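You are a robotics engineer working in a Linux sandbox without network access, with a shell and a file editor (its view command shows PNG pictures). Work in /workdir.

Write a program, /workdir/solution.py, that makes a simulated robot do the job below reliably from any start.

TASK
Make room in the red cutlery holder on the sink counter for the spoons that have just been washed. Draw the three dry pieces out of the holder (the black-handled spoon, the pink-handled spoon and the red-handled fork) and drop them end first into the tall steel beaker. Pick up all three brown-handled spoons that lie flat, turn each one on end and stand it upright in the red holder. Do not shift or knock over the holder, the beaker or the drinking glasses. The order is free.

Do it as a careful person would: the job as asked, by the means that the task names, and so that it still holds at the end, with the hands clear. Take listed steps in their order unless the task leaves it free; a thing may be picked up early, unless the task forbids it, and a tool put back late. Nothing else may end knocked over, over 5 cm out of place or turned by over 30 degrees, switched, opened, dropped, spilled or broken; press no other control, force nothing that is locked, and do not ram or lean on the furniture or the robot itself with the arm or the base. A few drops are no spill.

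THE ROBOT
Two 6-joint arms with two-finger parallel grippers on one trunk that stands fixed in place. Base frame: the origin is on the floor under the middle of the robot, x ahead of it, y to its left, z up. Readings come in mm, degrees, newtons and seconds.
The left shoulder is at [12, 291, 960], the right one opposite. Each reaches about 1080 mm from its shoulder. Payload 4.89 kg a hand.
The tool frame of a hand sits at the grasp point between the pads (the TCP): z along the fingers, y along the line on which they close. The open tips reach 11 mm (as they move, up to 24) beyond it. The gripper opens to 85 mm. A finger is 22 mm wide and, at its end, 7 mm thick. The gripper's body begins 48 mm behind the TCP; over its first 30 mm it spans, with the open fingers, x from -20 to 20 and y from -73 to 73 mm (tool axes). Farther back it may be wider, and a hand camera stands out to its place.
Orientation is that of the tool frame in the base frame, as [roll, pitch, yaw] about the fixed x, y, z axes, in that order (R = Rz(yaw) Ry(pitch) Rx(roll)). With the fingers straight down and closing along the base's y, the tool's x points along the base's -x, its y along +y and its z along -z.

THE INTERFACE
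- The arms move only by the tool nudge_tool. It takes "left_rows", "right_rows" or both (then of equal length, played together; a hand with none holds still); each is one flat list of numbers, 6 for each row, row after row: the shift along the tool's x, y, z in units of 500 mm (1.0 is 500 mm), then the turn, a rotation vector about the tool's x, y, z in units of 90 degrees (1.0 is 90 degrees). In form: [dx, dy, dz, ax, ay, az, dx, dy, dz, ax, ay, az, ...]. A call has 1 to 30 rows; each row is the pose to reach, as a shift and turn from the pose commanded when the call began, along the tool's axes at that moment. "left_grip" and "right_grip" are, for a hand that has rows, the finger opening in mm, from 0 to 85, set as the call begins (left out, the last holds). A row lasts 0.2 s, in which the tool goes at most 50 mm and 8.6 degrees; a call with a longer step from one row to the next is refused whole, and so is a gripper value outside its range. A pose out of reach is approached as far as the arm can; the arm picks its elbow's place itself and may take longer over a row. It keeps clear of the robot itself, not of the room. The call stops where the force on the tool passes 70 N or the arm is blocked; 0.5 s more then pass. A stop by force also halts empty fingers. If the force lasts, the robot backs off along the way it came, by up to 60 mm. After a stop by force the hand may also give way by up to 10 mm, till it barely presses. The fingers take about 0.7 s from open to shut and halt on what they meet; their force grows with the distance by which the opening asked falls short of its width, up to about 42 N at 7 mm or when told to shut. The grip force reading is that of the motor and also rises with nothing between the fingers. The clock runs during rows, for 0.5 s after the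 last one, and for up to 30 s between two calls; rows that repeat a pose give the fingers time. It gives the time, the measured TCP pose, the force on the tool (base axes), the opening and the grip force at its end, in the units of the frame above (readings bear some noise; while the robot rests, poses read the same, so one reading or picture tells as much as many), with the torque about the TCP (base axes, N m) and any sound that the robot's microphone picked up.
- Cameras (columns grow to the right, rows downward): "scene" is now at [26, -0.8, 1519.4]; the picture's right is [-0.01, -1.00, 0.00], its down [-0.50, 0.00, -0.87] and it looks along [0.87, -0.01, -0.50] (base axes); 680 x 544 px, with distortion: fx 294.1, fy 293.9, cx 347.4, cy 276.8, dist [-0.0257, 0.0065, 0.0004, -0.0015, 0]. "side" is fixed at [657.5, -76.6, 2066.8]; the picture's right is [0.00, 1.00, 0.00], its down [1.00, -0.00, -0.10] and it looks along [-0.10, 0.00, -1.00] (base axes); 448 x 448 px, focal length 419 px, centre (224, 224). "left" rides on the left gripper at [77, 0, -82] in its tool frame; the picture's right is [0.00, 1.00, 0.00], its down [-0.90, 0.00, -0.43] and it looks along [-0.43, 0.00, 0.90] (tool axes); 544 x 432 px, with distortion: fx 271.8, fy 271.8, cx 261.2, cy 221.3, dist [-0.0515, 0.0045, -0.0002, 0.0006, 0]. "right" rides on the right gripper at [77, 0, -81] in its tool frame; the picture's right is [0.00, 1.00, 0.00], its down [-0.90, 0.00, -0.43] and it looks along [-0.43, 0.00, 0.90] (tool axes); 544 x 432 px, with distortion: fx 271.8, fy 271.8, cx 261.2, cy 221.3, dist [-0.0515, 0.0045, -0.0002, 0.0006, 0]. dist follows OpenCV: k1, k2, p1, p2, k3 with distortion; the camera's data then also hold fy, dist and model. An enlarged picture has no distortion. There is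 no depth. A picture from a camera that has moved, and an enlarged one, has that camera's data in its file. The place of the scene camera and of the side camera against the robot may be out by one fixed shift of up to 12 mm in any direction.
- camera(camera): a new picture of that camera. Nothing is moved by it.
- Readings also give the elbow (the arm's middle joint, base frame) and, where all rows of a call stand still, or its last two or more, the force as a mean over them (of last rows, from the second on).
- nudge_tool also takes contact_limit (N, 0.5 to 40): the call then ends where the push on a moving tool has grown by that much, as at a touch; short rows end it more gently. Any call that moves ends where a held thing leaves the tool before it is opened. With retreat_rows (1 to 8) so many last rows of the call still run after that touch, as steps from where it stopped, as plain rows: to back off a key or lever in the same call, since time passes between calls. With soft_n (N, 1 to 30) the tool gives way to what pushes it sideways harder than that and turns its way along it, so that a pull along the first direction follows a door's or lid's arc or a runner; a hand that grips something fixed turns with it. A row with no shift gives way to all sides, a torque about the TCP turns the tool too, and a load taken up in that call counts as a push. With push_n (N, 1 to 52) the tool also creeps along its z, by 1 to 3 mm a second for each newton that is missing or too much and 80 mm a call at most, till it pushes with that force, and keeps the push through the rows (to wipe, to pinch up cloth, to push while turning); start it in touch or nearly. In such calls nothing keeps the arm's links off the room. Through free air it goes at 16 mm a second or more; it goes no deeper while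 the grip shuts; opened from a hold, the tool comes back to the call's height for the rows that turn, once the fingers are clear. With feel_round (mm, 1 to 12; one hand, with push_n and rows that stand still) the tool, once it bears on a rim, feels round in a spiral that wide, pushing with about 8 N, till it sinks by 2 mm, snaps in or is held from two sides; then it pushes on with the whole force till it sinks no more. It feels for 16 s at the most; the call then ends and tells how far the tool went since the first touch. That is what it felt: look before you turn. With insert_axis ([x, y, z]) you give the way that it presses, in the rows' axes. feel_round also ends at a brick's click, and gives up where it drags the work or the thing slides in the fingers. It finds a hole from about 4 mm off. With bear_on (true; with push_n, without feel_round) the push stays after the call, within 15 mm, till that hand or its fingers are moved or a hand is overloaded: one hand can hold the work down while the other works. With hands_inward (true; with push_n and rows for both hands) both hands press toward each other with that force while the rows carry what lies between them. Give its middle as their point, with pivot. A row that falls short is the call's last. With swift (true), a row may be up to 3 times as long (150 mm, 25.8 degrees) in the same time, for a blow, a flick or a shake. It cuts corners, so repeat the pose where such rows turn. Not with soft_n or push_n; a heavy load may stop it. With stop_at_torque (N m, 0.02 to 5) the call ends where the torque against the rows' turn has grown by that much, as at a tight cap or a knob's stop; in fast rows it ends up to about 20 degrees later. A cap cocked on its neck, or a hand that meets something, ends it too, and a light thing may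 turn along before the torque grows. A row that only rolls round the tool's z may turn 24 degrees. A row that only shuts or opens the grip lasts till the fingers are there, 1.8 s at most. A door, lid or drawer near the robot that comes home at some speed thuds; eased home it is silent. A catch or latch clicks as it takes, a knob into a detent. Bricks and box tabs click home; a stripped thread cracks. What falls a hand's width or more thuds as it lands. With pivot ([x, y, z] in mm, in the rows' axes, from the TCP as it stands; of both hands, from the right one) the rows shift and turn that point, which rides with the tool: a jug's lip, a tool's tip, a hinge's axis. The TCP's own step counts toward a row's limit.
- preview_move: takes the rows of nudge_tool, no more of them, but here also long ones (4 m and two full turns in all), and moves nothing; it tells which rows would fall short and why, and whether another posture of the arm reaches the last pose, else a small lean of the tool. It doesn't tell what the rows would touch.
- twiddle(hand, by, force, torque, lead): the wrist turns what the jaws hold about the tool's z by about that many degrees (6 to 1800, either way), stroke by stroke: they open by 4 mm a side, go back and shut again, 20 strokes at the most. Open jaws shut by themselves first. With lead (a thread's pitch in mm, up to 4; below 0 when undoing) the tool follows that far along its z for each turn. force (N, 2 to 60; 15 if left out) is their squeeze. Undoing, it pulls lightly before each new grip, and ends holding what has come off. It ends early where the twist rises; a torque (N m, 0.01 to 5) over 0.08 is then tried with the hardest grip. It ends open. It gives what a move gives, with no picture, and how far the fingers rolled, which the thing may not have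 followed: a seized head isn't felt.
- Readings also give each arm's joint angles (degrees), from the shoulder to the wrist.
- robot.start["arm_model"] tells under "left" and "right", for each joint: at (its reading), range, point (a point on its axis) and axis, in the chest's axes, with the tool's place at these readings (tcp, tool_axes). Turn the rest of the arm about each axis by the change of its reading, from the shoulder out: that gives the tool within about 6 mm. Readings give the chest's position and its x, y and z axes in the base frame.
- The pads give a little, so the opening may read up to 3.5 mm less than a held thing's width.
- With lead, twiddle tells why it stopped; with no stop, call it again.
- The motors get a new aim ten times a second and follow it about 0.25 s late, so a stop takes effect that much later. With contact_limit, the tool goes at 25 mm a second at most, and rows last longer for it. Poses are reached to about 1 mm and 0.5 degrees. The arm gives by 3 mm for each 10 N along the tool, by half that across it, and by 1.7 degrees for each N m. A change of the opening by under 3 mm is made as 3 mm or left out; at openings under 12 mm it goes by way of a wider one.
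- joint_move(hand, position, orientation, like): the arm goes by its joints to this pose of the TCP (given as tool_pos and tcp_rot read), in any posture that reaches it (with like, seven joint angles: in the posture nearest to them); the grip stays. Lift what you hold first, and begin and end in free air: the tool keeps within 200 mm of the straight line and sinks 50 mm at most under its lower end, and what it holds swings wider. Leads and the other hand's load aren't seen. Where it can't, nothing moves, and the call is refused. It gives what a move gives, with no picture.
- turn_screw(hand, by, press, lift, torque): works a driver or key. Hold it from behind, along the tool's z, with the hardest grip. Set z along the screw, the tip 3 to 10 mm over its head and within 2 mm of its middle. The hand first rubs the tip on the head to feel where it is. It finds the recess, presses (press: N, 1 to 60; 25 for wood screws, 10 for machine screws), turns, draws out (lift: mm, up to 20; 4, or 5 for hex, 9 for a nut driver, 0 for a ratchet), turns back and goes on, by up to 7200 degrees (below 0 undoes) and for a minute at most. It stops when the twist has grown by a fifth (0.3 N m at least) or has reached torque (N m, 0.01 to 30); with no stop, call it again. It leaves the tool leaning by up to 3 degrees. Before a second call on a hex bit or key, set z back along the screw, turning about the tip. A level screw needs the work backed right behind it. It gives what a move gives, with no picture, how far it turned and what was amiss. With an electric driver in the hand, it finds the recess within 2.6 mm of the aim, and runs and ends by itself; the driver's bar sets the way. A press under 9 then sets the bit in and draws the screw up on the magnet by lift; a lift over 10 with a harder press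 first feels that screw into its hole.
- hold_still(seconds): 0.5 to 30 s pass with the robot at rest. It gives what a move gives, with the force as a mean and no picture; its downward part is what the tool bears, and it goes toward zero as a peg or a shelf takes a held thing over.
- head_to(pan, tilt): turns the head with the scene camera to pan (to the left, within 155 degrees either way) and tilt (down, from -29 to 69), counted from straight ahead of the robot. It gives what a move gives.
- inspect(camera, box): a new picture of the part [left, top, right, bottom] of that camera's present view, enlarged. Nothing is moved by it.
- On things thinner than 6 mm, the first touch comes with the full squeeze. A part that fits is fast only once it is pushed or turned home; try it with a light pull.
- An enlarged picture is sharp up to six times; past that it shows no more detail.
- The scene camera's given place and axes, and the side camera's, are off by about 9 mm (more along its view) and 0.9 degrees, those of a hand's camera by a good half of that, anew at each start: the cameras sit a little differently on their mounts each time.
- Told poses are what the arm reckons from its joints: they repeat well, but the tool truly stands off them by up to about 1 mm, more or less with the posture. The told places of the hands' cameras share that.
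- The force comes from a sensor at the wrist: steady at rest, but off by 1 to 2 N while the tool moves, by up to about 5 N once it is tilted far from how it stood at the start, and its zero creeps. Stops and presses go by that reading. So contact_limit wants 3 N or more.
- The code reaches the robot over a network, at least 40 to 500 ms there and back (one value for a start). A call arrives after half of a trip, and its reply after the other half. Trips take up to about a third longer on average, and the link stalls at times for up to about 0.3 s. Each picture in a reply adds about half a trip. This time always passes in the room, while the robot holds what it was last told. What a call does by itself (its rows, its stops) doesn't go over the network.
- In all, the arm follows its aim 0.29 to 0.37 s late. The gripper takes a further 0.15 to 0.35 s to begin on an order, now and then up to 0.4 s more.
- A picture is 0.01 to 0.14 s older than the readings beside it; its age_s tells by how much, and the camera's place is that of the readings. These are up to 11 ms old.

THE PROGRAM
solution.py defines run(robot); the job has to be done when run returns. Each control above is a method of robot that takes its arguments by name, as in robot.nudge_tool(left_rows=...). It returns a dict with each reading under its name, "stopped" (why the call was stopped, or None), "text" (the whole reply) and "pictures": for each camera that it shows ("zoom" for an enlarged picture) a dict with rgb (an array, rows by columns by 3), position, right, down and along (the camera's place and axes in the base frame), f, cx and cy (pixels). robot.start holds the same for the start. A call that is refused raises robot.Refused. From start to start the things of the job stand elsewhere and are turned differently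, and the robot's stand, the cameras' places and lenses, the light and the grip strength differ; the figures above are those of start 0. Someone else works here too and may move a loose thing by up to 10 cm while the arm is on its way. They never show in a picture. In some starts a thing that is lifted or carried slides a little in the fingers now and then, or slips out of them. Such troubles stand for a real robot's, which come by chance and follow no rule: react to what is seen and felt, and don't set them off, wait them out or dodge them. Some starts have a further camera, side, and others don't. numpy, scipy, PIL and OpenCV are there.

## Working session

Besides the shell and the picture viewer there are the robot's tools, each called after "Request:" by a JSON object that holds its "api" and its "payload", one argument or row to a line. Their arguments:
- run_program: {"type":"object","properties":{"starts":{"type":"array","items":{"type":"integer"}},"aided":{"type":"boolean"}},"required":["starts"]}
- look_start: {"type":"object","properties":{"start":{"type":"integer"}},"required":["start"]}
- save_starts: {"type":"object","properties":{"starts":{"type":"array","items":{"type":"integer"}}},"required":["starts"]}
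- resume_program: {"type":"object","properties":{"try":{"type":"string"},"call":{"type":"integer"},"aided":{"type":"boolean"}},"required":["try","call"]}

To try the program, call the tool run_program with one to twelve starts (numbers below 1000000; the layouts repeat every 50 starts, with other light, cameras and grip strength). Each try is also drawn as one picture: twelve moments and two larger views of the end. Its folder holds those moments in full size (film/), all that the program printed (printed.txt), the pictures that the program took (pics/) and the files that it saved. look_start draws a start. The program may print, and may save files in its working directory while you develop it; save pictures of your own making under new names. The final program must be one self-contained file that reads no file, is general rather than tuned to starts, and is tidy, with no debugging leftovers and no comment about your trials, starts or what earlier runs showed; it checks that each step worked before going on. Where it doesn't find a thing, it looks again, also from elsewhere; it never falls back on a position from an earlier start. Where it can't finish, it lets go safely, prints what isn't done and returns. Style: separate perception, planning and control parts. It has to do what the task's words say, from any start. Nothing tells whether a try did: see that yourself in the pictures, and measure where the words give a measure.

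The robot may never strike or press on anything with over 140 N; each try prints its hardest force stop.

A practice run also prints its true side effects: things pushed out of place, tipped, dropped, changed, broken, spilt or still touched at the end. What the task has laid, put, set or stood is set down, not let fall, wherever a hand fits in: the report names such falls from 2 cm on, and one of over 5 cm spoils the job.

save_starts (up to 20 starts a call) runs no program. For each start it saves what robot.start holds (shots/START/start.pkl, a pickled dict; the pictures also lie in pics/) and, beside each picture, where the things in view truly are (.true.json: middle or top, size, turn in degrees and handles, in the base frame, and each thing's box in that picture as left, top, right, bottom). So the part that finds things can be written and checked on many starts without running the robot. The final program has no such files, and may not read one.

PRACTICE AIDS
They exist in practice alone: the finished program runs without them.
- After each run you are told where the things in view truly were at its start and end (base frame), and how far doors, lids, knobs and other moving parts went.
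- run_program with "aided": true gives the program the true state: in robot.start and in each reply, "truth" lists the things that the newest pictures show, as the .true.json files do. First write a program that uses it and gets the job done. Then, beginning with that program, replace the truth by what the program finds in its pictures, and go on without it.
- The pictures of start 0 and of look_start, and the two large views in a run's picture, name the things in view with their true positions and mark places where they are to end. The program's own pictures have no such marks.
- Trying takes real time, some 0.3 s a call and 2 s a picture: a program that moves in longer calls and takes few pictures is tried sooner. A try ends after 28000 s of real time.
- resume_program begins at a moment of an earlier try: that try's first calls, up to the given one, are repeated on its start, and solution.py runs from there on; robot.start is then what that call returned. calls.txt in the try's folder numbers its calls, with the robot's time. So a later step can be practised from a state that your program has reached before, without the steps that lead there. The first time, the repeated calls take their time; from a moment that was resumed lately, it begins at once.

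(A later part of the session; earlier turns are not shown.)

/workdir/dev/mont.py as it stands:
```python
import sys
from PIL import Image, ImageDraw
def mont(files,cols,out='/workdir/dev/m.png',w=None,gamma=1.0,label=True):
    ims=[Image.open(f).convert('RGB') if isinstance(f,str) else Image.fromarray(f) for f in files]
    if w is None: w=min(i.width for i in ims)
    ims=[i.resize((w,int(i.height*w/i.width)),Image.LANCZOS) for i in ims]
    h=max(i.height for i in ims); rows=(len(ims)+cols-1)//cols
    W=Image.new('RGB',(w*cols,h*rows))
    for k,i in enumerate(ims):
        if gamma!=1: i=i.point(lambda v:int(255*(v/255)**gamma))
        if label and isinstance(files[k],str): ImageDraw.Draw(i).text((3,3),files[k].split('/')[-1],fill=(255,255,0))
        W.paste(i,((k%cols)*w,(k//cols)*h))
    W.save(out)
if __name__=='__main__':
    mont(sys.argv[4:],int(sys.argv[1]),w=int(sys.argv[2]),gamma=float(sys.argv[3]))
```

```bash
cd /workdir && sed -n 420,470p src/b_perc.py && cat src/c_plan.py
```

```text
def find_standing(views, holder, kinds):
    """The pieces that stand head up in the holder, from two or more views, the clearest first."""
    random = np.random.default_rng(0)
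    depth, width = HOLDER_HALF - HOLDER_WALL
    rows = random.uniform((-depth, 4, -depth, 4, -90), (depth, width, depth, width, 90), (60000, 5))
    rows[::2] *= (1, -1, 1, -1, 1)
    candidates = []
    for kind in kinds:
        outline = np.vstack([HEADS[kind], NECK])
        rough = np.concatenate([standing_score(part, HEADS[kind][::2], views, holder, 1.5)
                                for part in np.split(rows, 10)])
        for _ in range(12):
            fit = rows[rough.argmax()]
            rough[np.linalg.norm(rows[:, :2] - fit[:2], axis=1) < 5.5] = -1
            for slack, spread in ((1.2, (3, 3, 18, 18, 20)), (0.4, (1.5, 2.5, 8, 8, 10))):
                fit, score = climb(
                    lambda trials, o=outline, s=slack: standing_score(trials, o, views, holder, s),
                    fit, spread, count=300)
            origins, axes = standing_poses(fit[None], holder)
            candidates.append(Piece(kind, origins[0], axes[0], score))
    return distinct(candidates, 0.72, np.array([HEAD_MIDDLE]))


def find_held(view, piece, pivot):
    """Where a held piece really is: it may have slid between the pads and swung about `pivot`."""
    spread = np.array([6.0, 7.0, 1.2, 6.0, 0.5, 2.0])   # turn about and shift along its axes

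    def poses(rows):
        turns = Rotation.from_rotvec(rows[:, :3] @ piece.axes.T, degrees=True).as_matrix()
        arms = piece.centre - pivot + rows[:, 3:] @ piece.axes.T
        return pivot + np.einsum("nij,nj->ni", turns, arms), turns @ piece.axes

    def score(rows, slack):
        origins, axes = poses(rows)
        facing = np.minimum(np.abs(((view.position - origins) * axes[:, :, 2]).sum(1)) / 22, 1)
        doubt = 0.004 * ((rows / spread) ** 2).sum(1)
        return facing * view.edge_match(WHOLE[piece.kind], origins, axes, slack) - doubt

    rows = np.random.default_rng(0).normal(size=(8000, 6)) * spread
    fit, quality = max((climb(lambda trials: score(trials, 0.4), start, spread / 3)
                        for start in rows[np.argsort(-score(rows, 0.8))[:4]]), key=lambda fit: fit[1])
    origins, axes = poses(fit[None])
    return replace(piece, centre=origins[0], axes=axes[0], score=quality)


# ==================================================================================================
# Planning
# ==================================================================================================

PAD_HALF_WIDTH = 11.0
ROUTE_MARGIN = 15.0     # clearance on the way
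CLOSE_MARGIN = 4.0      # clearance of the hand's body and the arm while the fingers are at work
HOVER = 45.0            # height from which the fingers come down on a lying piece
STANDING_HEIGHT = 191.0 # that cutlery in a container reaches above the counter
CARRY_HEIGHT = 197.0    # of a carried piece's foot above the counter
HAND_BODY = np.array([  # spheres [x, y, z, radius] in the tool frame
    [78, 0, -88, 24], [81, 0, -105, 28], [50, 0, -118, 16], [-44, 0, -108, 26],
    [0, 0, -80, 28], [0, 48, -75, 27], [0, -48, -75, 27],
    [0, 0, -125, 42], [0, 0, -165, 42], [0, 0, -205, 44], [0, 0, -242, 48], [0, 0, -270, 48]], float)


def finger_spheres(opening, load=None):
    """Spheres around the fingers and around the piece they hold, in the tool frame."""
    tip = finger_reach(opening)
    spheres = [[0, side * (opening / 2 + out), tip - back, radius] for side in (-1, 1)
               for out, back, radius in ((2, 9, 13), (5, 26, 13), (12, 48, 18))]
    if load:
        spheres += [[*point, 10] for point in load.point(np.linspace(-85, 85, 10))]
    return np.array(spheres, float)


def box_distance(points, low, high):
    outside = np.maximum(np.subtract(low, points), np.subtract(points, high))
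    return np.linalg.norm(np.maximum(outside, 0), axis=-1) + np.minimum(outside.max(-1), 0)


def column_distance(points, middle, radius, bottom, top):
    spread = np.linalg.norm(points[..., :2] - middle[:2], axis=-1)
    return box_distance(np.stack([spread, points[..., 2]], -1), (-radius, bottom), (radius, top))


def rest_pose(side):
    return np.array([350.0, side * 440.0, 1310.0, 180.0, 0.0, 0.0])


@dataclass
class Scene:
    """What is known of the counter and the things on it."""
    counter: float = COUNTER_HEIGHT
    holder: Holder = None
    beaker: np.ndarray = None
    tray: np.ndarray = None
    lying: list = field(default_factory=list)
    free_spots: list = field(default_factory=list)  # places where pieces were found lying

    def distance(self, points):
        """Distance to the nearest obstacle. All beyond the job's own things counts as one."""
        rim, far = self.holder.rim, 5000.0
        spots = np.array([rim, self.beaker, *self.free_spots, *(p.centre for p in self.lying)])
        back, left = spots[:, :2].max(0) + (115, 200)
        right = min(spots[:, 1].min() - 130, -480)
        overhang = (*(HOLDER_HALF + 3), STANDING_HEIGHT - HOLDER_HEIGHT)
        distances = [
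            points[..., 2] - self.counter,
            box_distance(self.holder.local(points), (*-HOLDER_HALF - 3, -far), overhang),
            column_distance(points, self.beaker, BEAKER_RADII[1] + 6, 0, self.counter + STANDING_HEIGHT),
            box_distance(points, (back, -far, 0), (far, far, self.counter + 300)),
            box_distance(points, (rim[0] - 100, left, 0), (far, far, self.counter + 450)),
            box_distance(points, (-far, -far, 0), (far, right, self.counter + 230))]
        if self.tray is not None:
            distances += [
                column_distance(points, self.tray, TRAY_RADIUS, 0, self.counter + TRAY_HEIGHT),
                column_distance(points, self.tray, TRAY_RADIUS - 15, 0, self.counter + GLASS_HEIGHT)]
        return np.min(distances, 0)


class Arm:
    """Reach, joint limits and collision-free routes of one arm, with its elbow up."""

    def __init__(self, model, chest, side, scene):
        base, shoulder, _, elbow, wrist, bend, flange = np.array(model["point"]) + chest
        hinge, bend_axis, tool_axis = np.array(model["axis"])[[1, 5, 6]]
        self.side, self.scene, self.base, self.ranges = side, scene, base, model["range"]
        self.upper = np.linalg.norm(np.cross(elbow - shoulder, hinge))
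        self.fore = np.linalg.norm(np.cross(wrist - elbow, hinge))
        self.offset = (bend - base) @ hinge
        self.crank = abs((flange - bend) @ bend_axis)
        self.tool = abs((np.add(model["tcp"], chest) - bend) @ tool_axis)

    def solve(self, poses):
        """Per pose: is it in reach, the arm's azimuth, the last joint, spheres around the links."""
        axes = tool_axes(poses)
        fingers = axes[:, :, 2]
        centre = poses[:, :3] - self.tool * fingers
        out = centre - self.base
        radius = np.maximum(np.linalg.norm(out[:, :2], axis=1), abs(self.offset) + 1)
        azimuth = np.degrees(np.arctan2(out[:, 1], out[:, 0]) - np.arcsin(self.offset / radius))
        radial, hinge = heading(azimuth), heading(azimuth + 90)
        crank = unit(np.cross(fingers, hinge))
        bend = centre - self.crank * crank
        wrist = bend - self.offset * hinge
        span = np.linalg.norm(wrist - self.base, axis=1)
        forward = ((wrist - self.base) * radial).sum(1)
        rise = np.arctan2(wrist[:, 2] - self.base[2], forward) + np.arccos(np.clip(
            (self.upper ** 2 + span ** 2 - self.fore ** 2) / (2 * self.upper * span), -1, 1))
        elbow = self.base + self.upper * (np.cos(rise)[:, None] * radial + np.sin(rise)[:, None] * UP)
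        flexion = np.degrees(np.arccos(np.clip(
            (span ** 2 - self.upper ** 2 - self.fore ** 2) / (2 * self.upper * self.fore), -1, 1)))
        nod = 90 + flexion + np.degrees(np.arctan2(crank[:, 2], (crank * radial).sum(1)) - rise)
        roll = np.degrees(np.arctan2((crank * axes[:, :, 1]).sum(1), -(crank * axes[:, :, 0]).sum(1)))
        fine = ((flexion > 22) & (flexion < self.ranges[3][1] - 18) & (forward > 120)
                & (nod > self.ranges[4][0] + 5) & (nod < self.ranges[4][1] - 5)
                & (np.abs((fingers * hinge).sum(1)) < 0.88) & (np.abs(roll) < self.ranges[6][1] - 3)
                & (centre[:, 0] > 260))
        links = [(elbow + share * (wrist - elbow), 46) for share in np.linspace(0.15, 1, 8)]
        links += [(elbow + share * self.offset * hinge, 68) for share in (0, 0.6, 1.1)]
        links += [(wrist + share * (bend - wrist), 48) for share in (-0.2, 0.5, 1)]
        links += [(bend + share * (centre - bend), 48) for share in (-0.25, 0.5)]
        spheres = np.stack([np.column_stack([at, np.full(len(at), size)]) for at, size in links], 1)
        return fine, azimuth, roll, spheres

    def clearance(self, poses, fingers=None):
        """Free space around the arm along a run of poses; -inf from where it can't follow them."""
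        fine, _, roll, links = self.solve(poses)
        fine[1:] &= np.abs(np.diff(roll)) < 90
        parts = HAND_BODY if fingers is None else np.vstack([HAND_BODY, fingers])
        points = np.hstack([links[..., :3], place(parts[:, :3], poses[:, :3], tool_axes(poses))])
        resting = rest_pose(-self.side)
        distance = np.minimum(self.scene.distance(points),
                              column_distance(points, resting, 170, resting[2] - 20, 5000))
        return np.where(fine, (distance - np.append(links[0, :, 3], parts[:, 3])).min(1), -np.inf)

    def can_pass(self, start, goal):
        """Whether the arm and the hand's body have room on a straight working move."""
        return self.clearance(between(start, nearest_turn(goal, start), 20, 5)).min() > CLOSE_MARGIN

    def can_wait(self, pose, fingers):
        return self.clearance(pose[None], fingers)[0] > ROUTE_MARGIN

    def unwound(self, pose):
        """The pose with its yaw counted from the wrist's stop, which faces away from the shoulder."""
        azimuth = self.solve(pose[None])[1][0]
        return np.array([*pose[:3], azimuth + (pose[3] - azimuth) % 360, *pose[4:]])

    def route(self, start, goal, fingers):
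        """Corner poses of the shortest free way through a small roadmap, or None."""
        start, goal = self.unwound(start), self.unwound(goal)
        front = self.scene.holder.rim[0] - 220
        spots = [start[:2], goal[:2], *((front, self.side * y) for y in (0, 160, 320))]
        heights = [start[2], goal[2], *(self.scene.counter + np.array([150, 270, 380, 440]))]
        turns = [start[3:], goal[3:], (start[3], 0, 0), (goal[3], 0, 0)]
        vias = [self.unwound(np.array([*spot, height, *turn]))
                for spot, height, turn in itertools.product(spots, heights, turns)]
        nodes = [start, goal] + [via for via in vias if self.can_wait(via, fingers)]
        room = [min(ROUTE_MARGIN, self.clearance(node[None], fingers)[0] - 2) for node in nodes]
        if room[1] < -ROUTE_MARGIN:
            return None
        queue, reached = [(0.0, 0.0, (0,))], set()
        while queue:
            _, cost, path = heapq.heappop(queue)
            here = path[-1]
            if here in reached:
                continue
            if len(path) > 1:
                way = between(nodes[path[-2]], nodes[here], 15, 4)
                needed = max(min(room[here], room[path[-2]]), -ROUTE_MARGIN)
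                if self.clearance(way, fingers)[1:].min() < needed:
                    continue
            if here == 1:
                return [nodes[k] for k in path]
            reached.add(here)
            for k in set(range(len(nodes))) - reached:
                total = cost + effort(nodes[here], nodes[k]) + 30
                heapq.heappush(queue, (total + effort(nodes[k], goal), total, path + (k,)))
        return None


def effort(start, goal):
    return float(np.linalg.norm((goal - start) * (1, 1, 1, 3, 3, 3)))


def nearest_turn(pose, reference):
    return np.concatenate([pose[:3], reference[3:] + wrap(pose[3:] - reference[3:])])


def between(start, goal, step, turn):
    """Evenly spaced poses from start to goal, both included."""
    change = goal - start
    count = max(np.linalg.norm(change[:3]) / step, np.linalg.norm(change[3:]) / turn, 1)
    return np.linspace(start, goal, math.ceil(count) + 1)


def pose_with(tool_point, point, turn):
    """The pose with the given angles that brings a point of the tool to a point of the room."""
    pose = np.array([0.0, 0.0, 0.0, *turn])
    return shifted(pose, point - tool_axes(pose) @ tool_point)


def overhead_views(arm, target, current, fingers):
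    """Poses from which the hand's camera looks down on a target, the handiest first."""
    options = []
    for yaw, pitch, distance in itertools.product(range(0, 360, 30), (25, 5, 45), (230, 290, 360)):
        aim = CAMERA_IN_TOOL + distance * SIGHT_IN_TOOL + (0.12 * distance, 0, 0)
        pose = pose_with(aim, target, (yaw, 0, pitch))
        if arm.can_wait(pose, fingers):
            travel = effort(arm.unwound(current), arm.unwound(pose))
            options.append((travel + 8 * distance + 20 * abs(pitch - 25), pose))
    return [pose for _, pose in sorted(options, key=lambda option: option[0])]


def holder_views(arm, holder, elevation, bearing, fingers):
    """Poses from which the hand's camera looks into the holder from its front."""
    for distance, pitch, skew in itertools.product((210, 260, 330), (56, 48, 64), (0, 15, 30)):
        slope = math.radians(elevation)
        eye = holder.rim + distance * (math.sin(slope) * UP
                                       - math.cos(slope) * heading(holder.yaw + bearing))
        pose = pose_with(CAMERA_IN_TOOL, eye, (holder.yaw + arm.side * skew, 0, pitch))
        if arm.can_wait(pose, fingers):
            yield pose


def hanging_pose(load, foot, yaw, lean=0.0):
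    """The pose at which the held piece stands on `foot`, leaning away from the hand."""
    slant = math.degrees(math.atan2(-load.along[2], load.along[0]))
    return pose_with(load.point(-HALF_LENGTH), foot, (yaw, 0.0, 90 - slant - lean))


def as_gripped(piece, pose):
    """The piece in the tool frame, once the pads have centred it and turned it into line."""
    held = piece.into_tool(pose)
    along = unit(held.along * (1, 0, 1))
    across = np.array([0.0, -1.0, 0.0])
    if abs(held.axes[1, 1]) < 0.6:
        across = np.cross(along, across)
    return replace(held, centre=held.centre * (1, 0, 1),
                   axes=np.column_stack([along, across, np.cross(along, across)]))


@dataclass
class Grip:
    """How to take a piece: the poses before, at and after closing, and the finger openings."""
    before: np.ndarray
    at: np.ndarray
    after: np.ndarray
    opening: float
    width: float


def standing_grips(arm, piece, holder):
    """Ways to take a piece by the end that stands out of the holder and to draw it out."""
    sides = [(piece.axes[:, 1], HEAD_WIDTH[piece.kind], 9), (piece.axes[:, 2], 2 * HALF_THICKNESS, 18)]
    sides.sort(key=lambda side: -abs(side[0] @ heading(holder.yaw + 90)))
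    compartment = np.sign(holder.local(piece.centre)[1]) * HOLDER_HALF[1] / 2
    for (closing, width, play), skew, pitch in itertools.product(
            sides, (0, 7, 14, 21, 28), (52, 45, 59, 38, 66)):
        closing = closing * np.sign(closing @ heading(holder.yaw + 90))
        roll = np.clip(math.degrees(math.asin(closing[2])), -8, 8)
        yaw = yaw_of(closing) - 90 + arm.side * skew
        level = holder.rim[2] + 1.5 + abs(math.sin(math.radians(roll))) * ((width + play) / 2 + 7)
        spot = piece.point((level - piece.centre[2]) / piece.along[2]) + 2 * heading(yaw)
        at = pose_with((-PAD_HALF_WIDTH, 0, finger_reach(width)), spot, (yaw, roll, pitch))
        before = shifted(at, 42 * UP - 22 * heading(yaw))
        after = hanging_pose(as_gripped(piece, at), holder.world((-5, compartment, CARRY_HEIGHT - HOLDER_HEIGHT)),
                             yaw + arm.side * 10)
        if arm.can_pass(before, at) and arm.can_pass(at, after):
            yield Grip(before, at, after, width + play, width)


def next_to_draw(pieces, holder):
    """The piece nearest the hand: no other one leans on it."""
    return min(pieces, key=lambda piece: holder.local(piece.point(HEAD_MIDDLE - 20))[0])


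def lying_grip(arm, piece, station, width, yaw, tilt):
    """The grip across a lying piece at a distance from its middle, or None if there is no room."""
    scene, opening = arm.scene, width + 16
    spot = np.append(piece.point(station)[:2], scene.counter)
    at = pose_with((np.sign(tilt) * PAD_HALF_WIDTH, 0, finger_reach(opening)), spot, (yaw, 0, -tilt))
    above = shifted(at, HOVER * UP)
    tips = spot + np.outer((-1, 1), piece.axes[:, 1]) * (opening / 2 + 4)
    if (arm.can_pass(above, at) and arm.clearance(above[None], finger_spheres(opening))[0] > 3
            and spacing(tips, scene.lying) > 4):
        return Grip(above, at, above, opening, width)
    return None


def spacing(points, pieces):
    """The least level distance from the points to the edge of any of the lying pieces."""
    stations = np.linspace(-88, 80, 22)
    half_widths = np.where(stations > 45, 18.0, 7.0)
    return min(((np.linalg.norm(points[:, None, :2] - piece.point(stations)[:, :2], axis=-1)
                 - half_widths).min() for piece in pieces), default=np.inf)


def head_grip(arm, piece):
    """A grip on a lying piece's head, slanted so that the hand clears a container's rim later."""
    grips = (lying_grip(arm, piece, HALF_LENGTH - depth, HEAD_WIDTH[piece.kind],
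                        yaw_of(piece.along), tilt) for tilt, depth in ((32, 18), (24, 14)))
    return next(filter(None, grips), None)


def turning_plan(arm, piece):
    """How to lay a piece down anew, by its handle, so that its head can be gripped.

    Gives the grip, the grip at the new place and the piece as it will lie there, or None.
    """
    scene = arm.scene
    inner = scene.holder.world((-180, 0, 0))
    targets = [piece.centre] + [piece.centre + share * (spot - piece.centre) * (1, 1, 0)
                                for spot in (inner, *scene.free_spots) for share in (0.3, 0.6, 1)]
    options = sorted(itertools.product(targets, range(-180, 181, 30)),
                     key=lambda option: 2 * np.linalg.norm(option[0] - piece.centre) + abs(option[1]))
    for centre, turn in options:
        moved = replace(piece, centre=centre, axes=yaw_axes(float(turn)) @ piece.axes)
        spine = moved.point(np.linspace(-HALF_LENGTH, HALF_LENGTH, 12))
        if (turn == 0 or spacing(spine, scene.lying) < 30
                or scene.distance(spine + 25 * UP).min() < 25):
            continue
        nearby = [replace(moved, centre=centre + 12 * moved.along, axes=yaw_axes(skew) @ moved.axes)
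                  for skew in (0.0, -8.0, 8.0)]
        if not all(head_grip(arm, variant) for variant in nearby):
            continue
        for yaw in yaw_of(piece.along) + np.array([180.0, 0.0]):
            take = lying_grip(arm, piece, -16, HANDLE_WIDTH, yaw, 0)
            put = lying_grip(arm, moved, -16, HANDLE_WIDTH, yaw + turn, 0)
            if take and put and abs(arm.unwound(put.at)[3] - arm.unwound(take.at)[3] - turn) < 1:
                return take, put, moved
    return None


def insertions(arm, load, entry, feet, yaws):
    """Pairs of poses that lower the held piece from over `entry` to one of (foot, lean)."""
    for yaw, (foot, lean) in itertools.product(yaws, feet):
        above, down = hanging_pose(load, entry, yaw), hanging_pose(load, foot, yaw, lean)
        if arm.can_pass(above, down) and arm.can_pass(down, withdrawn(down)):
            yield above, down


def withdrawn(pose):
    """Where the open hand goes after letting go of a standing piece."""
    return shifted(pose, 55 * UP - 35 * heading(pose[3]))


def holder_insertions(arm, load, holder, taken):
    """Ways to stand the held spoon in the holder; `taken` are the feet of those already in it."""
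    for side in sorted((arm.side, -arm.side), key=lambda s: sum(s * foot[1] > 0 for foot in taken)):
        others = [foot[0] for foot in taken if side * foot[1] > 0]
        across = side * (HOLDER_HALF[1] / 2 - 1)
        feet = []
        for lean in (6, 10, 14):
            depth = 33 - 18 * len(others) - 2 * HALF_LENGTH * math.sin(math.radians(lean))
            depth = max(min([depth] + [other - 22 for other in others]), -32)
            feet.append((holder.world((depth, across, HOLDER_FLOOR - HOLDER_HEIGHT)), lean))
        yield from insertions(arm, load, holder.world((-5, across, CARRY_HEIGHT - HOLDER_HEIGHT)), feet,
                              holder.yaw + arm.side * np.array([0, 8, 16, 24, -8]))


def beaker_insertions(arm, load, beaker, count):
    """Ways to put the held piece into the beaker, beside the `count` that are in it."""
    spot = ((12, -14), (12, 14), (-10, 0))[count % 3]
    for yaw in arm.side * np.array([30.0, 15, 45, 0, 60, 75, -15, -30]):
        offset = yaw_axes(yaw) @ (*spot, BEAKER_FLOOR - BEAKER_HEIGHT)
        yield from insertions(arm, load, beaker + (CARRY_HEIGHT - BEAKER_HEIGHT) * UP - 4 * heading(yaw),
                              [(beaker + offset, 4)], [yaw])
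```

```bash
cd /workdir && cat src/d_ctrl.py && cat dev/wrap.py dev/build.sh dev/lib.py
```

```text
# ==================================================================================================
# Control
# ==================================================================================================

class Setback(Exception):
    """A step did not work out; the job goes on from a fresh look."""


class Hand:
    """One arm with its gripper and camera."""

    def __init__(self, robot, name, scene):
        self.robot, self.name = robot, name
        self.side = 1 if name == "left" else -1
        self.arm = Arm(robot.start["arm_model"][name], robot.start["chest position"], self.side, scene)
        self.readings = robot.start
        self.mount = None
        self.load = None        # the held piece, in the tool frame
        self.load_width = 0.0

    @property
    def pose(self):
        turn = Rotation.from_euler("xyz", self.readings[self.name + "_tcp_rot"], degrees=True)
        return hand_pose(self.readings[self.name + "_tool_pos"], turn.as_matrix())

    @property
    def opening(self):
        return self.readings[self.name + "_opening"]

    @property
    def fingers(self):
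        return finger_spheres(min(self.opening, 85), self.load)

    def send(self, rows, opening=None, **options):
        options[self.name + "_rows"] = [float(value) for value in np.ravel(rows)]
        if opening is not None:
            options[self.name + "_grip"] = float(opening)
        try:
            self.readings = self.robot.nudge_tool(**options)
        except self.robot.Refused as refusal:
            raise Setback(f"a move was refused: {refusal}") from refusal
        if self.load and self.opening < 0.4 * self.load_width:
            self.load = None
            raise Setback("the piece slipped out of the fingers")

    def play(self, poses, **options):
        """Go through the poses in one call. True unless the call was stopped."""
        start = self.pose
        axes = tool_axes(start)
        turns = Rotation.from_matrix(axes.T @ tool_axes(poses)).as_rotvec()
        for k in range(1, len(turns)):
            if np.linalg.norm(turns[k] - turns[k - 1]) > np.pi:
                turns[k] -= 2 * np.pi * unit(turns[k])
        self.send(np.hstack([(poses[:, :3] - start[:3]) @ axes / 500, np.degrees(turns) / 90]),
                  **options)
        return self.readings["stopped"] is None

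    def follow(self, corners, step, turn, **options):
        poses = np.vstack([between(a, b, step, turn)[1:] for a, b in zip(corners, corners[1:])])
        for part in np.array_split(poses, math.ceil(len(poses) / 22)):
            if not self.play(part, **options):
                raise Setback(f"the {self.name} arm was stopped: {self.readings['stopped']}")
            if effort(self.pose, nearest_turn(part[-1], self.pose)) > 12:
                raise Setback(f"the {self.name} arm fell short of its goal")

    def move(self, goal, step=30.0, **options):
        """Go straight to a pose nearby."""
        self.follow([self.pose, nearest_turn(goal, self.pose)], step, 5.0, **options)

    def feel(self, goal, step):
        """Go straight towards a pose until something is touched. True if it was."""
        poses = between(self.pose, nearest_turn(goal, self.pose), step, 2.0)[1:]
        return not all(self.play(part, contact_limit=4.0)
                       for part in np.array_split(poses, math.ceil(len(poses) / 30)))

    def travel(self, goals, opening=None):
        """Go round all obstacles to the first of the goals that there is a way to."""
        fingers = self.fingers
        if opening is not None:
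            fingers = np.vstack([fingers, finger_spheres(opening)])
        for goal in itertools.islice(goals, 5):
            corners = self.arm.route(self.pose, goal, fingers)
            if corners:
                self.follow(corners, 34.0 if self.load else 42.0, 7.0, opening=opening)
                return
        raise Setback(f"the {self.name} arm has no free way")

    def set_opening(self, opening):
        self.send(np.zeros(6), opening)

    def take(self, piece, grip):
        """Close on the piece and make sure that it is between the pads."""
        self.set_opening(0)
        if abs(self.opening - grip.width) > 4:
            felt = self.opening
            self.set_opening(grip.opening)
            self.move(grip.before)
            raise Setback(f"the fingers closed to {felt:.0f} mm instead of {grip.width:.0f} mm")
        self.load, self.load_width = as_gripped(piece, self.pose), grip.width

    def let_go(self):
        self.load = None
        self.set_opening(self.load_width + 10)

    def rest(self):
        goal = rest_pose(self.side)
        if effort(self.pose, nearest_turn(goal, self.pose)) > 20:
            self.travel([goal])

    def look(self, points=None):
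        """A picture from the hand's camera, enlarged to the given points if there are any."""
        if points is None:
            return View(self.robot.camera(camera=self.name)["pictures"][self.name], self.mount)
        axes = tool_axes(self.pose)
        lens = dict(self.robot.start["pictures"][self.name], right=axes[:, 1],
                    along=axes @ SIGHT_IN_TOOL, down=np.cross(axes @ SIGHT_IN_TOOL, axes[:, 1]),
                    position=self.pose[:3] + axes @ CAMERA_IN_TOOL)
        return View(enlarge(self.robot, self.name, View(lens), points), self.mount)


def enlarge(robot, camera, view, points):
    """An enlarged picture of the part of a camera's view that holds the points."""
    pixels = view.project(points)
    share = np.clip((np.ptp(pixels, axis=0) / view.size).max(), 0.2, 1.0)
    size = np.floor(share * view.size)
    low = np.clip((pixels.min(0) + pixels.max(0) - size) / 2, 0, view.size - size)
    box = [int(value) for value in (*low, *(low + size))]
    return robot.inspect(camera=camera, box=box)["pictures"]["zoom"]


def block(middle, half):
    """The corners of a box."""
    return middle + np.array(list(itertools.product((-1, 1), repeat=3))) * half


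def first(options, what):
    option = next(iter(options), None)
    if option is None:
        raise Setback(f"there is no room to {what}")
    return option


class Job:
    """The steps of the job and their order."""

    def __init__(self, robot):
        self.robot = robot
        self.scene = Scene()
        self.left, self.right = (Hand(robot, name, self.scene) for name in ("left", "right"))
        self.dry = ["spoon", "spoon", "fork"]   # not yet in the beaker
        self.stood = []                         # feet of the washed spoons, in the holder's frame

    # --- Looking ---

    def survey(self):
        """Find the things on the counter with the head's camera."""
        scene = self.scene
        self.robot.head_to(pan=0, tilt=43)
        whole = View(self.robot.camera(camera="scene")["pictures"]["scene"])
        scene.holder = scene.holder or find_holder(whole, WORK_AREA, scene.counter)
        views = [View(enlarge(self.robot, "scene", whole, block(
            np.array([scene.holder.rim[0] - 90, scene.holder.rim[1] + y, scene.counter]),
            (260, 270, 0)))) for y in (-260, 260)]
        scene.beaker = find_beaker([whole] + views, WORK_AREA, scene.counter)
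        scene.tray = find_tray([whole] + views, WORK_AREA, scene.counter)
        scene.lying = find_lying([whole] + views, WORK_AREA, scene.counter, ["spoon"])

    def calibrate(self, hand):
        side, pictures = hand.side, []
        for pose in ((520, side * 270, 1260, 180, 0, 25), (520, -side * 30, 1185, 180, 0, 25),
                     (450, -side * 20, 1185, 180, 0, -10), (560, 0, 1195, 180 - side * 75, 0, 25),
                     (520, side * 40, 1230, 180 - side * 155, 0, 52)):
            hand.travel([np.array(pose, float)])
            pictures.append(self.robot.camera(camera=hand.name)["pictures"][hand.name])
        hand.mount, self.scene.counter = calibrate(pictures, self.scene.holder.world((-150, -100, 0)))

    def use(self, hand):
        (self.left if hand is self.right else self.right).rest()
        if hand.mount is None:
            self.calibrate(hand)

    def view_holder(self, hand, elevation, bearing):
        scene = self.scene
        hand.travel(holder_views(hand.arm, scene.holder, elevation, bearing, hand.fingers))
        view = hand.look(block(scene.holder.rim, (60, 95, 25)))
        scene.holder = find_holder(view, around(scene.holder.rim, 120), scene.counter)
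        return view

    def view_beaker(self, hand):
        scene = self.scene
        hand.travel(overhead_views(hand.arm, scene.beaker, hand.pose, hand.fingers))
        scene.beaker = find_beaker([hand.look()], around(scene.beaker, 190), scene.counter)

    def view_lying(self, hand, piece):
        scene = self.scene
        found = find_lying([hand.look()], around(piece.centre, 220), scene.counter, [piece.kind], 4)
        found = [p for p in found if np.linalg.norm(p.centre - piece.centre) < 130]
        if not found:
            raise Setback("a piece is no longer where it was seen")
        return min(found, key=lambda p: np.linalg.norm(p.centre - piece.centre))

    def view_load(self, hand):
        pose = hand.pose
        piece = hand.load.out_of_tool(pose)
        view = hand.look(np.vstack([block(piece.point(end), 22) for end in (-110, 75)]))
        pivot = pose[:3] + tool_axes(pose)[:, 2] * 18
        hand.load = find_held(view, piece, pivot).into_tool(pose)

    # --- Taking ---

    def draw(self, hand):
        views = [self.view_holder(hand, 32, 12), self.view_holder(hand, 50, -8)]
        pieces = find_standing(views, self.scene.holder, set(self.dry))
        if not pieces:
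            raise Setback("nothing in the holder")
        piece = next_to_draw(pieces, self.scene.holder)
        grip = first(standing_grips(hand.arm, piece, self.scene.holder), "grip a standing piece")
        hand.travel([grip.before], grip.opening)
        hand.look()
        if hand.feel(grip.at, 4.0) and hand.pose[2] > grip.at[2] + 4:
            hand.move(grip.before)
            raise Setback("a finger met something on its way to a standing piece")
        hand.take(piece, grip)
        hand.follow([hand.pose, shifted(hand.pose, 12 * UP), nearest_turn(grip.after, hand.pose)],
                    15, 3)

    def touch_down(self, hand, grip):
        hand.move(shifted(grip.at, 14 * UP))
        if hand.feel(shifted(grip.at, -3 * UP), 2.0):
            height = hand.pose[2] - grip.at[2]
            if height > 6:
                hand.move(grip.before)
                raise Setback("a finger met something above the counter")
            return height
        return 0.0

    def lift(self, hand, piece, grip):
        height = self.touch_down(hand, grip)
        closing = finger_reach(grip.width) - finger_reach(grip.opening)
        hand.move(shifted(grip.at, (height + closing + 0.2) * UP))
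        level = self.scene.counter + height + HALF_THICKNESS
        hand.take(replace(piece, centre=np.append(piece.centre[:2], level)), grip)
        hand.move(grip.after, 15)

    def pick(self, hand, piece):
        scene = self.scene
        scene.lying.remove(piece)
        scene.free_spots.append(piece.centre)
        for _ in range(4):
            hand.travel(overhead_views(hand.arm, piece.centre, hand.pose, finger_spheres(85)), 85)
            piece = self.view_lying(hand, piece)
            grip = head_grip(hand.arm, piece)
            plan = None
            if grip is None:
                plan = first([turning_plan(hand.arm, piece)], "take a lying piece")
                grip = plan[0]
            hand.set_opening(grip.opening)
            hand.travel([grip.before])
            again = self.view_lying(hand, piece)
            if np.linalg.norm(again.point(HEAD_MIDDLE) - piece.point(HEAD_MIDDLE)) > 8:
                piece = again
                continue
            self.lift(hand, piece, grip)
            if plan is None:
                return
            _, put, piece = plan
            hand.travel([put.before])
            hand.move(shifted(put.at, 14 * UP))
            hand.feel(shifted(put.at, -2 * UP), 2.0)
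            hand.let_go()
            hand.move(put.after)
        raise Setback("a lying piece could not be taken")

    # --- Putting ---

    def lower(self, hand, above, down):
        hand.travel([above])
        hand.look()
        hand.feel(shifted(down, 12 * UP), 5.0)
        if hand.pose[2] - down[2] > 30:
            hand.move(above)
            raise Setback("the piece met something on its way down")
        hand.feel(shifted(down, -3 * UP), 2.0)
        hand.look()
        hand.let_go()
        hand.move(withdrawn(hand.pose), 20)
        hand.look()

    def put_in_beaker(self, hand):
        scene, kind = self.scene, hand.load.kind
        self.view_load(hand)
        above, down = first(beaker_insertions(hand.arm, hand.load, scene.beaker, 3 - len(self.dry)),
                            "reach the beaker")
        hand.travel([above])
        self.view_load(hand)
        scene.beaker = find_beaker([hand.look()], around(scene.beaker, 190), scene.counter)
        above, down = first(beaker_insertions(hand.arm, hand.load, scene.beaker, 3 - len(self.dry)),
                            "reach the beaker")
        self.lower(hand, above, down)
        self.dry.remove(kind)

    def stand_in_holder(self, hand):
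        scene = self.scene
        self.view_holder(hand, 42, 0)
        self.view_load(hand)
        above, down = first(holder_insertions(hand.arm, hand.load, scene.holder, self.stood),
                            "reach the holder")
        foot = scene.holder.local(hand.load.out_of_tool(down).point(-HALF_LENGTH))
        self.lower(hand, above, down)
        self.stood.append(foot)

    # --- The whole job ---

    def run(self):
        for hand in (self.left, self.right):
            hand.move(rest_pose(hand.side), 42)
        self.survey()
        self.use(self.right)
        self.view_beaker(self.right)
        while self.dry:
            self.draw(self.right)
            self.put_in_beaker(self.right)
        while self.scene.lying:
            piece = min(self.scene.lying, key=lambda p: p.centre[1])
            hand = self.left if piece.centre[1] > 0 else self.right
            self.use(hand)
            self.pick(hand, piece)
            self.stand_in_holder(hand)
        self.view_holder(hand, 32, 12)
        self.view_holder(hand, 50, -8)
        hand.rest()


def run(robot):
    Job(robot).run()


# ---- development wrapper ----
import pickle, copy, traceback, time as _time
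np.set_printoptions(precision=1, suppress=True, linewidth=200)
LOG=[]; TRUTH={'now':[], 'all':{}, 'n':0}
def _getstate(self):
    d=dict(self.__dict__); d['edge_fields']={}; d['rgb']=cv2.imencode('.png',self.rgb)[1]; return d
_packed={}
def pack(o):
    if isinstance(o,View):
        if id(o) not in _packed: _packed[id(o)]=(o,('View',_getstate(o)))
        return _packed[id(o)][1]
    if isinstance(o,(Piece,Holder)): return (type(o).__name__,copy.deepcopy(o.__dict__))
    if isinstance(o,dict) and 'rgb' in o: return ('Pic',dict(o,rgb=cv2.imencode('.png',o['rgb'])[1]))
    if isinstance(o,list): return [pack(x) for x in o]
    return o
def pcs(T): return [t for t in T if t['name'] in('spoon','fork')]
def show(t): return f"{t['name'][:4]}({t['centre'][0]:.0f},{t['centre'][1]:.0f},{t['centre'][2]:.0f} y{t['yaw']:.0f} t{t['tilt']} f{t['foot_top_z'][0]:.0f})"
class Proxy:
    def __init__(s,r): s.r=r; s.start=r.start; s.Refused=r.Refused; s.seen=set(); s.note(r.start)
    def note(s,r):
        if 'truth' in r and r.get('pictures'):
            TRUTH['now']=r['truth']; new=[]
            for t in r['truth']:
                if 'centre' in t and t['name'] in('spoon','fork','steel beaker','cutlery holder','glass tray'):
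                    TRUTH['all'][t['name']]=t
                    if show(t) not in s.seen: s.seen.add(show(t)); new.append(show(t))
                elif t['name']=='cutlery holder': TRUTH['all'][t['name']]=dict(t,centre=t['top'])
            for t in r['truth']:
                if t['name']=='fork' and 'cutlery holder' not in TRUTH['all']: TRUTH['all']['cutlery holder']={'centre':np.array(t['centre'])-(33,-17,0),'yaw':-90}
            if new: print('     T',' '.join(new))
            for p in r['pictures'].values(): p['truth']=r['truth']
    def __getattr__(s,n):
        def call(**k):
            r=getattr(s.r,n)(**k); TRUTH['n']+=1
            if n=='nudge_tool':
                h='left' if 'left_rows' in k else 'right'
                R=Rotation.from_euler('xyz',r[h+'_tcp_rot'],degrees=True).as_matrix()
                print(f"   #{TRUTH['n']} t{r['time']} {h[0]}",hand_pose(r[h+'_tool_pos'],R),'o',r[h+'_opening'],'F',r[h+'_contact_force'],'q7',r[h+'_joint angles'][6],(r['stopped'] or '')[:110],[l for l in r['text'].split('\n') if 'sound' in l or 'heard' in l] or '')
            elif r.get('pictures'):
                s.note(r)
                for c,p in r['pictures'].items(): p['call']=TRUTH['n']
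            return r
        return call
_vi=View.__init__
def _init(self,picture,*a):
    _vi(self,picture,*a); self.truth=picture.get('truth',[]); self.call=picture.get('call')
View.__init__=_init
def true_piece(t):
    el=math.radians(t['tilt']); y=t['yaw']
    u=heading(y)*abs(math.cos(el))+UP*math.sin(el); b=np.cross(UP,heading(y))*(1 if t['tilt']<=90 else -1)
    return Piece(t['name'],np.array(t['centre']),np.stack([u,b,np.cross(u,b)],-1),1.0,True)
def vt(views): return list({show(t):t for v in views for t in pcs(v.truth)}.values())
def t_held(view,piece,pivot):
    T=pcs(view.truth); t=min(T,key=lambda t:np.linalg.norm(t['centre']-piece.centre))
    c=np.array(t['centre']); top=piece.point((pivot-piece.centre)@piece.along); b=piece.axes[:,1]; c=c-b*((c-piece.centre)@b); u=unit(top-c)
    return replace(piece,centre=c,axes=np.stack([u,b,np.cross(u,b)],-1))
FAKE={'find_holder':lambda v,a,c,*r:Holder(np.array([*TRUTH['all']['cutlery holder']['centre'][:2],1085.]),TRUTH['all']['cutlery holder']['yaw']+90),
 'find_beaker':lambda v,a,c,*r:np.array([*TRUTH['all']['steel beaker']['centre'][:2],1070.]),
 'find_tray':lambda v,a,c:np.array([*TRUTH['all']['cutlery holder']['centre'][:2],940.])+(40,-305,0),
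 'find_lying':lambda v,*a:[true_piece(t) for t in vt(v) if t['centre'][2]<945],
 'find_standing':lambda v,h,k:[true_piece(t) for t in vt(v) if (abs(h.local(np.array(t['centre']))[:2])<HOLDER_HALF).all()],
 'find_held':t_held}
def desc(o):
    if isinstance(o,Piece): return f"{o.kind}{'B' if o.brown else ''}{o.centre} y{yaw_of(o.along):.0f} e{math.degrees(math.asin(o.along[2])):.0f} s{o.score:.2f}"
    if isinstance(o,Holder): return f"{o.rim} y{o.yaw:.1f}"
    if isinstance(o,(list,tuple)): return '; '.join(desc(x) for x in o)
    return str(o)
def hook(name):
    real=globals()[name]
    def f(*a):
        args=pack(list(a))
        out=FAKE[name](*a) if name in USE_TRUTH else real(*a)
        LOG.append((name,TRUTH['n'],args,pack(out)))
        print('  ',name,desc(out),('was '+desc(a[1])) if name=='find_held' else '')
        return out
    globals()[name]=f
for _n in [n for n in list(globals()) if n.startswith('find_') or n.endswith('_in_place') or n in('calibrate','refine_holder')]: hook(_n)
def trace(cls,name):
    real=getattr(cls,name)
    def f(self,*a,**k):
        print('>',name,*[x.name if isinstance(x,Hand) else desc(x) for x in a if isinstance(x,(Hand,Piece))])
        return real(self,*a,**k)
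    setattr(cls,name,f)
for _n in('survey','draw','pick','put_in_beaker','stand_in_holder','lower','lift','recover'):
    if hasattr(Job,_n): trace(Job,_n)
_look=Hand.look
def look(self,*a):
    v=_look(self,*a); v.hand_pose=self.pose; v.hand_opening=self.opening; LOG.append(('look',TRUTH['n'],pack([v,self.load]),None)); return v
Hand.look=look
_run=run
def run(robot):
    import io,contextlib
    buf=io.StringIO()
    try:
        with contextlib.redirect_stdout(buf): _run(Proxy(robot))
    except Exception: buf.write('\n'.join(l.strip() for l in traceback.format_exc().split('\n') if '~~' not in l and '^^' not in l and 'real(' not in l and ', in f' not in l)[-450:])
    pickle.dump(LOG,open('log.pkl','wb')); open('trace.txt','w').write(buf.getvalue())
    print('\n'.join(l for l in buf.getvalue().split('\n') if l and l[0] not in ' >')[-900:])
#!/bin/bash
# usage: build.sh final | dev [truth names]
cd /workdir
cat src/a_head.py src/b_perc.py src/c_plan.py src/d_ctrl.py > solution.py
if [ "$1" != final ]; then echo "USE_TRUTH='$2'.split()" >> solution.py; cat dev/wrap.py >> solution.py; fi
python3 -c "import solution"
import pickle,time,sys,json,glob,os
sys.path.insert(0,'/workdir/dev')
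exec(''.join(open(f'/workdir/src/{n}.py').read() for n in('a_head','b_perc','c_plan','d_ctrl')))
from mont import mont
np.set_printoptions(precision=1,suppress=True,linewidth=200)
def things(s):
    th={}
    for f in glob.glob(f'/workdir/shots/{s}/pics/*.true.json'):
        for t in json.load(open(f))['things']:
            if 'centre' in t: th[(t['name'],tuple(t['centre']))]=t
    return list(th.values())
def true_piece(t):
    el=math.radians(t['tilt']); y=t['yaw']
    u=heading(y)*abs(math.cos(el))+UP*math.sin(el); b=np.cross(UP,heading(y))*(1 if t['tilt']<=90 else -1)
    return Piece(t['name'],np.array(t['centre']),np.stack([u,b,np.cross(u,b)],-1),1.0,True)
def layout(s):
    T=things(s); d=pickle.load(open(f'/workdir/shots/{s}/start.pkl','rb'))
    f=[t for t in T if t['name']=='fork'][0]['centre']; H=np.array([f[0]-33,f[1]+17,1085.])
    sc=Scene(920.,Holder(H,0.),np.array([*[t for t in T if t['name']=='steel beaker'][0]['centre'][:2],1070.]),H+(40,-305,-145))
    P=[true_piece(t) for t in T if t['name'] in('spoon','fork')]
    sc.lying=[p for p in P if p.centre[2]<950]
    arms={n:Arm(d['arm_model'][n],d['chest position'],k,sc) for n,k in(('left',1),('right',-1))}
    return sc,arms,[p for p in P if p.centre[2]>950],d
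def unpack(o):
    if isinstance(o,tuple) and len(o)==2 and isinstance(o[0],str) and o[0] in('View','Piece','Holder','Pic'):
        d=dict(o[1])
        if 'rgb' in d: d['rgb']=cv2.imdecode(d['rgb'],-1)
        if o[0]=='Pic': return d
        x=object.__new__(globals()[o[0]]); x.__dict__.update(d)
        if o[0]=='View':
            x.edge_fields={}; x.clear=np.pad(np.ones(x.size[::-1]-6,np.uint8),3)
            if hasattr(x,'hand_pose'): x.hide_fingers(x.hand_pose,min(x.hand_opening,85))
        return x
    if isinstance(o,list): return [unpack(x) for x in o]
    return o
def entries(run,*names):
    for name,n,a,out in pickle.load(open(run+'/log.pkl','rb')):
        if name in names: yield name,n,unpack(a),unpack(out)

def draw(v,*sets,mask=False):
    im=(255*(v.rgb/255.)**0.7).astype(np.uint8)
    if mask: im[cv2.morphologyEx(v.clear,cv2.MORPH_GRADIENT,np.ones((2,2)))>0]=(0,255,255)
    for P,c in zip(sets,((0,255,0),(255,255,0),(255,0,255),(0,255,255),(255,255,255))*3):
        for q in v.project(P): cv2.circle(im,(int(round(q[0])),int(round(q[1]))),1,c,-1)
    return im
def opts(p,outline=None): return p.centre+(WHOLE[p.kind] if outline is None else outline)[:,:3]@p.axes.T
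def runs(pat='00[89]'): return sorted(glob.glob(f'/workdir/runs/{pat}_*'))
```

```bash
cd /workdir && cat dev/t4.py && ls shots && time python3 dev/t4.py 2>&1 | tail -40
```

```text
from lib import *
for s in range(30):
    sc,arms,st,d=layout(s); A=arms['right']; out=[]; t0=time.time()
    for e,b in((32,12),(50,-8)):
        if next(holder_views(A,sc.holder,e,b,finger_spheres(85)),None) is None: out.append('NOVIEW')
    for k in range(3):
        p=next_to_draw(st,sc.holder); st.remove(p)
        g=next(standing_grips(A,p,sc.holder),None)
        if g is None: out.append('NOGRIP'); continue
        L=as_gripped(p,g.at); i=next(beaker_insertions(A,L,sc.beaker,k),None)
        r=i and A.route(g.after,i[0],finger_spheres(30,L))
        out.append(f"{p.kind[0]}{g.at[3]:.0f}/{g.at[5]:.0f}w{g.width:.0f}>"+(f"{i[0][3]:.0f}r{len(r) if r else 'NONE'}" if i else 'NOINS'))
    taken=[]
    for p in sorted(sc.lying,key=lambda p:p.centre[1]):
        sc.lying.remove(p); sc.free_spots.append(p.centre); o=''
        for n,A in arms.items():
            g=head_grip(A,p); q=p
            if g: o+=f'{n[0]}{-g.at[5]:.0f}'
            elif (n=='left')==(p.centre[1]>0):
                pl=turning_plan(A,p)
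                if pl: q=pl[2]; g=head_grip(A,q); o+=f'{n[0]}T{wrap(yaw_of(q.along)-yaw_of(p.along)):.0f}d{np.linalg.norm(q.centre-p.centre):.0f}'
                else: o+='NOTURN'
            if g:
                L=as_gripped(q,g.at); i=next(holder_insertions(A,L,sc.holder,taken),None)
                if i: ft=sc.holder.local(L.out_of_tool(i[1]).point(-92.5)); r=A.route(g.after,i[0],finger_spheres(30,L)); o+=f"({ft[0]:.0f},{ft[1]:.0f})r{len(r) if r else 'NONE'}"
                else: o+='NOINS'
        taken.append(ft); out.append(o)
    print(s,' '.join(out),round(time.time()-t0,1))
0
1
10
11
12
13
14
15
16
17
18
19
2
20
21
22
23
24
25
26
27
28
29
3
4
5
6
7
8
9
0 s-1/52w30>-30r2 s9/52w30>-30r2 f0/52w19>-30r2 l32(1,40)r3r32(1,-40)r3 lT-60d0(1,40)r4 lT-30d0(-21,40)r3 2.7
1 s-1/52w30>-30r2 s9/52w30>-30r2 f0/52w19>-30r2 r32(1,-40)r5 rT60d0(1,40)r3 l32(-21,40)r3 3.8
2 s-1/52w30>-30r2 s9/52w30>-30r2 f0/52w19>-30r2 rT-120d0(1,-40)r3 l32(1,40)r3r32(1,40)r3 l32(-21,40)r3r32(-21,-40)r4 2.1
3 s-1/52w30>-30r2 s9/52w30>-30r2 f0/52w19>-30r2 r32(1,-40)r3 l32(1,40)r3r32(1,40)r3 l32(-21,40)r4r32(-21,-40)r3 2.8
4 s-1/52w30>-30r2 s9/52w30>-30r2 f0/52w19>-30r2 l32(1,40)r3r32(1,-40)r3 l32(1,40)r3r32(1,40)r4 lT-120d0(-21,40)r3 5.2
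5 s-1/52w30>-30r2 s9/52w30>-30r2 f0/52w19>-30r2 rT90d0(1,-40)r4 lT-60d0(1,40)r4 lT-30d0(-21,40)r3 3.4
6 s-1/52w30>-30r2 s9/52w30>-30r2 f0/52w19>-30r2 l32(1,40)r3r32(1,-40)r3 lT60d0(1,40)r3 l32(-21,40)r3 1.8
7 s-1/52w30>-30r2 s9/52w30>-30r2 f0/52w19>-30r2 l32(1,40)r3r32(1,-40)r3 lT-60d0(1,40)r4 l32(-21,40)r3 2.2
8 s-1/52w30>-30r2 s9/52w30>-30r2 f0/52w19>-30r2 l32(1,40)r4r24NOINS lT-60d0(1,-40)r4 lT-180d0(-21,40)r4 2.8
9 s-1/52w30>-45r2 s9/52w30>-30r2 f0/52w19>-30r2 l32(1,40)r3r32(1,-40)r3 lT-60d0(-21,-40)r5 l32(1,40)r3 2.1
10 s-1/52w30>NOINS s9/52w30>-30r2 f0/52w19>-30r2 rT-120d0(1,-40)r3 l32(1,40)r3r32(1,40)r3 lT30d0(-21,40)r3 1.7
11 s-1/52w30>-30r2 s9/52w30>-30r2 f0/52w19>-30r2 l32(1,40)r3r32(1,-40)r4 lT-60d0(1,40)r4 l24(-21,40)r3 2.9
12 s-1/52w30>-30r2 s9/52w30>-30r2 f0/52w19>-30r2 rT90d0(1,-40)r4 lT60d0(1,40)r3 NOTURN 2.6
13 s-1/52w30>-15r2 s9/52w30>-30r2 f0/52w19>-30r2 l32(1,40)r3r32(1,-40)r3 lT30d0(1,40)r3 lT30d0(-21,40)r3 2.0
14 s-1/52w30>-30r2 s9/52w30>-30r2 f0/52w19>-30r2 NOTURN lT-30d0(1,-40)r3 NOTURN 1.8
15 s-1/52w30>-30r2 s16/45w30>-30r2 f0/52w19>-30r2 rT60d0(1,-40)r3 lT-60d0(1,40)r4 lT-60d0(-21,40)r3 2.2
16 s-1/52w30>-30r2 s9/45w30>-30r2 f0/52w19>-30r2 l32(1,40)r3r32(1,-40)r3 lT60d0(1,40)r3 l32(-21,40)r3r32(-21,-40)r3 2.5
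17 s-1/52w30>-15r2 s9/52w30>-30r2 f0/52w19>-30r2 NOTURN lT60d0(1,40)r3 l32(-21,40)r4r32(-32,-40)r3 2.0
18 s-1/52w30>-30r2 s9/52w30>-30r2 f0/52w19>-30r2 rT-90d0(1,-40)r3 l32(1,40)r3r32(1,40)r3 lT30d0(-21,40)r3 1.9
19 s-1/52w30>-30r2 s9/52w30>-30r2 f0/52w19>-30r2 l32(1,40)r3r32(1,-40)r4 lT60d0(1,40)r3 l32(-21,40)r3 2.7
20 s-1/52w30>-30r2 s9/45w30>-30r2 f0/52w19>-30r2 rT-150d0(1,-40)r3 l32(1,40)r3r32(1,40)r3 l32(-21,40)r4r32(-21,-40)r3 2.8
21 s-1/52w30>-30r2 s16/45w30>-30r2 f0/52w19>-30r2 rT60d0(1,-40)r4 l32(1,40)r3 lT60d0(-21,40)r3 2.1
22 s-1/52w30>-30r2 s9/52w30>-30r2 f0/52w19>-30r2 rT30d0(1,-40)r3 l32(1,40)r3r32(1,40)r3 l32(-21,40)r3r32(-21,-40)r3 3.0
23 s-1/52w30>-30r2 s9/52w30>-30r2 f0/52w19>-30r2 rT60d0(1,-40)r4 lT-60d0(1,40)r3 lT60d0(-21,40)r3 2.7
24 s-1/52w30>-45r2 s9/52w30>-45r2 f0/52w19>-30r2 rT-30d0(1,-40)r3 l32(1,40)r3r32(1,40)r3 lT60d0(-21,40)r3 2.0
25 s-1/52w30>-30r2 s9/52w30>-30r2 f0/52w19>-30r2 rT-60d0(1,-40)r3 l32(1,40)r3r32(1,40)r3 lT-90d0(-21,40)r3 2.2
26 s-1/52w30>-30r2 s9/52w30>-30r2 f0/52w19>-30r2 rT90d0(1,-40)r4 l32(1,40)r3r32(1,40)r3 l32(-21,40)r3 2.7
27 s-1/52w30>-30r2 s9/52w30>-30r2 f0/52w19>-30r2 rT120d0(1,-40)r3 lT-90d0(1,40)r4 lT30d0(-21,40)r3 2.0
28 s-1/52w30>-45r2 s9/52w30>-45r2 f0/52w19>-30r2 l32(1,40)r3r32(1,-40)r3 lT-60d0(1,40)r3 lT60d0(-21,40)r4 1.8
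29 s-1/52w30>-15r2 s9/52w30>-30r2 f0/52w19>-30r2 rT-180d0(1,-40)r3 lT60d0(1,40)r3 l32(-21,40)r4 1.6
real	1m15.020s
user	1m14.934s
sys	0m0.140s
```

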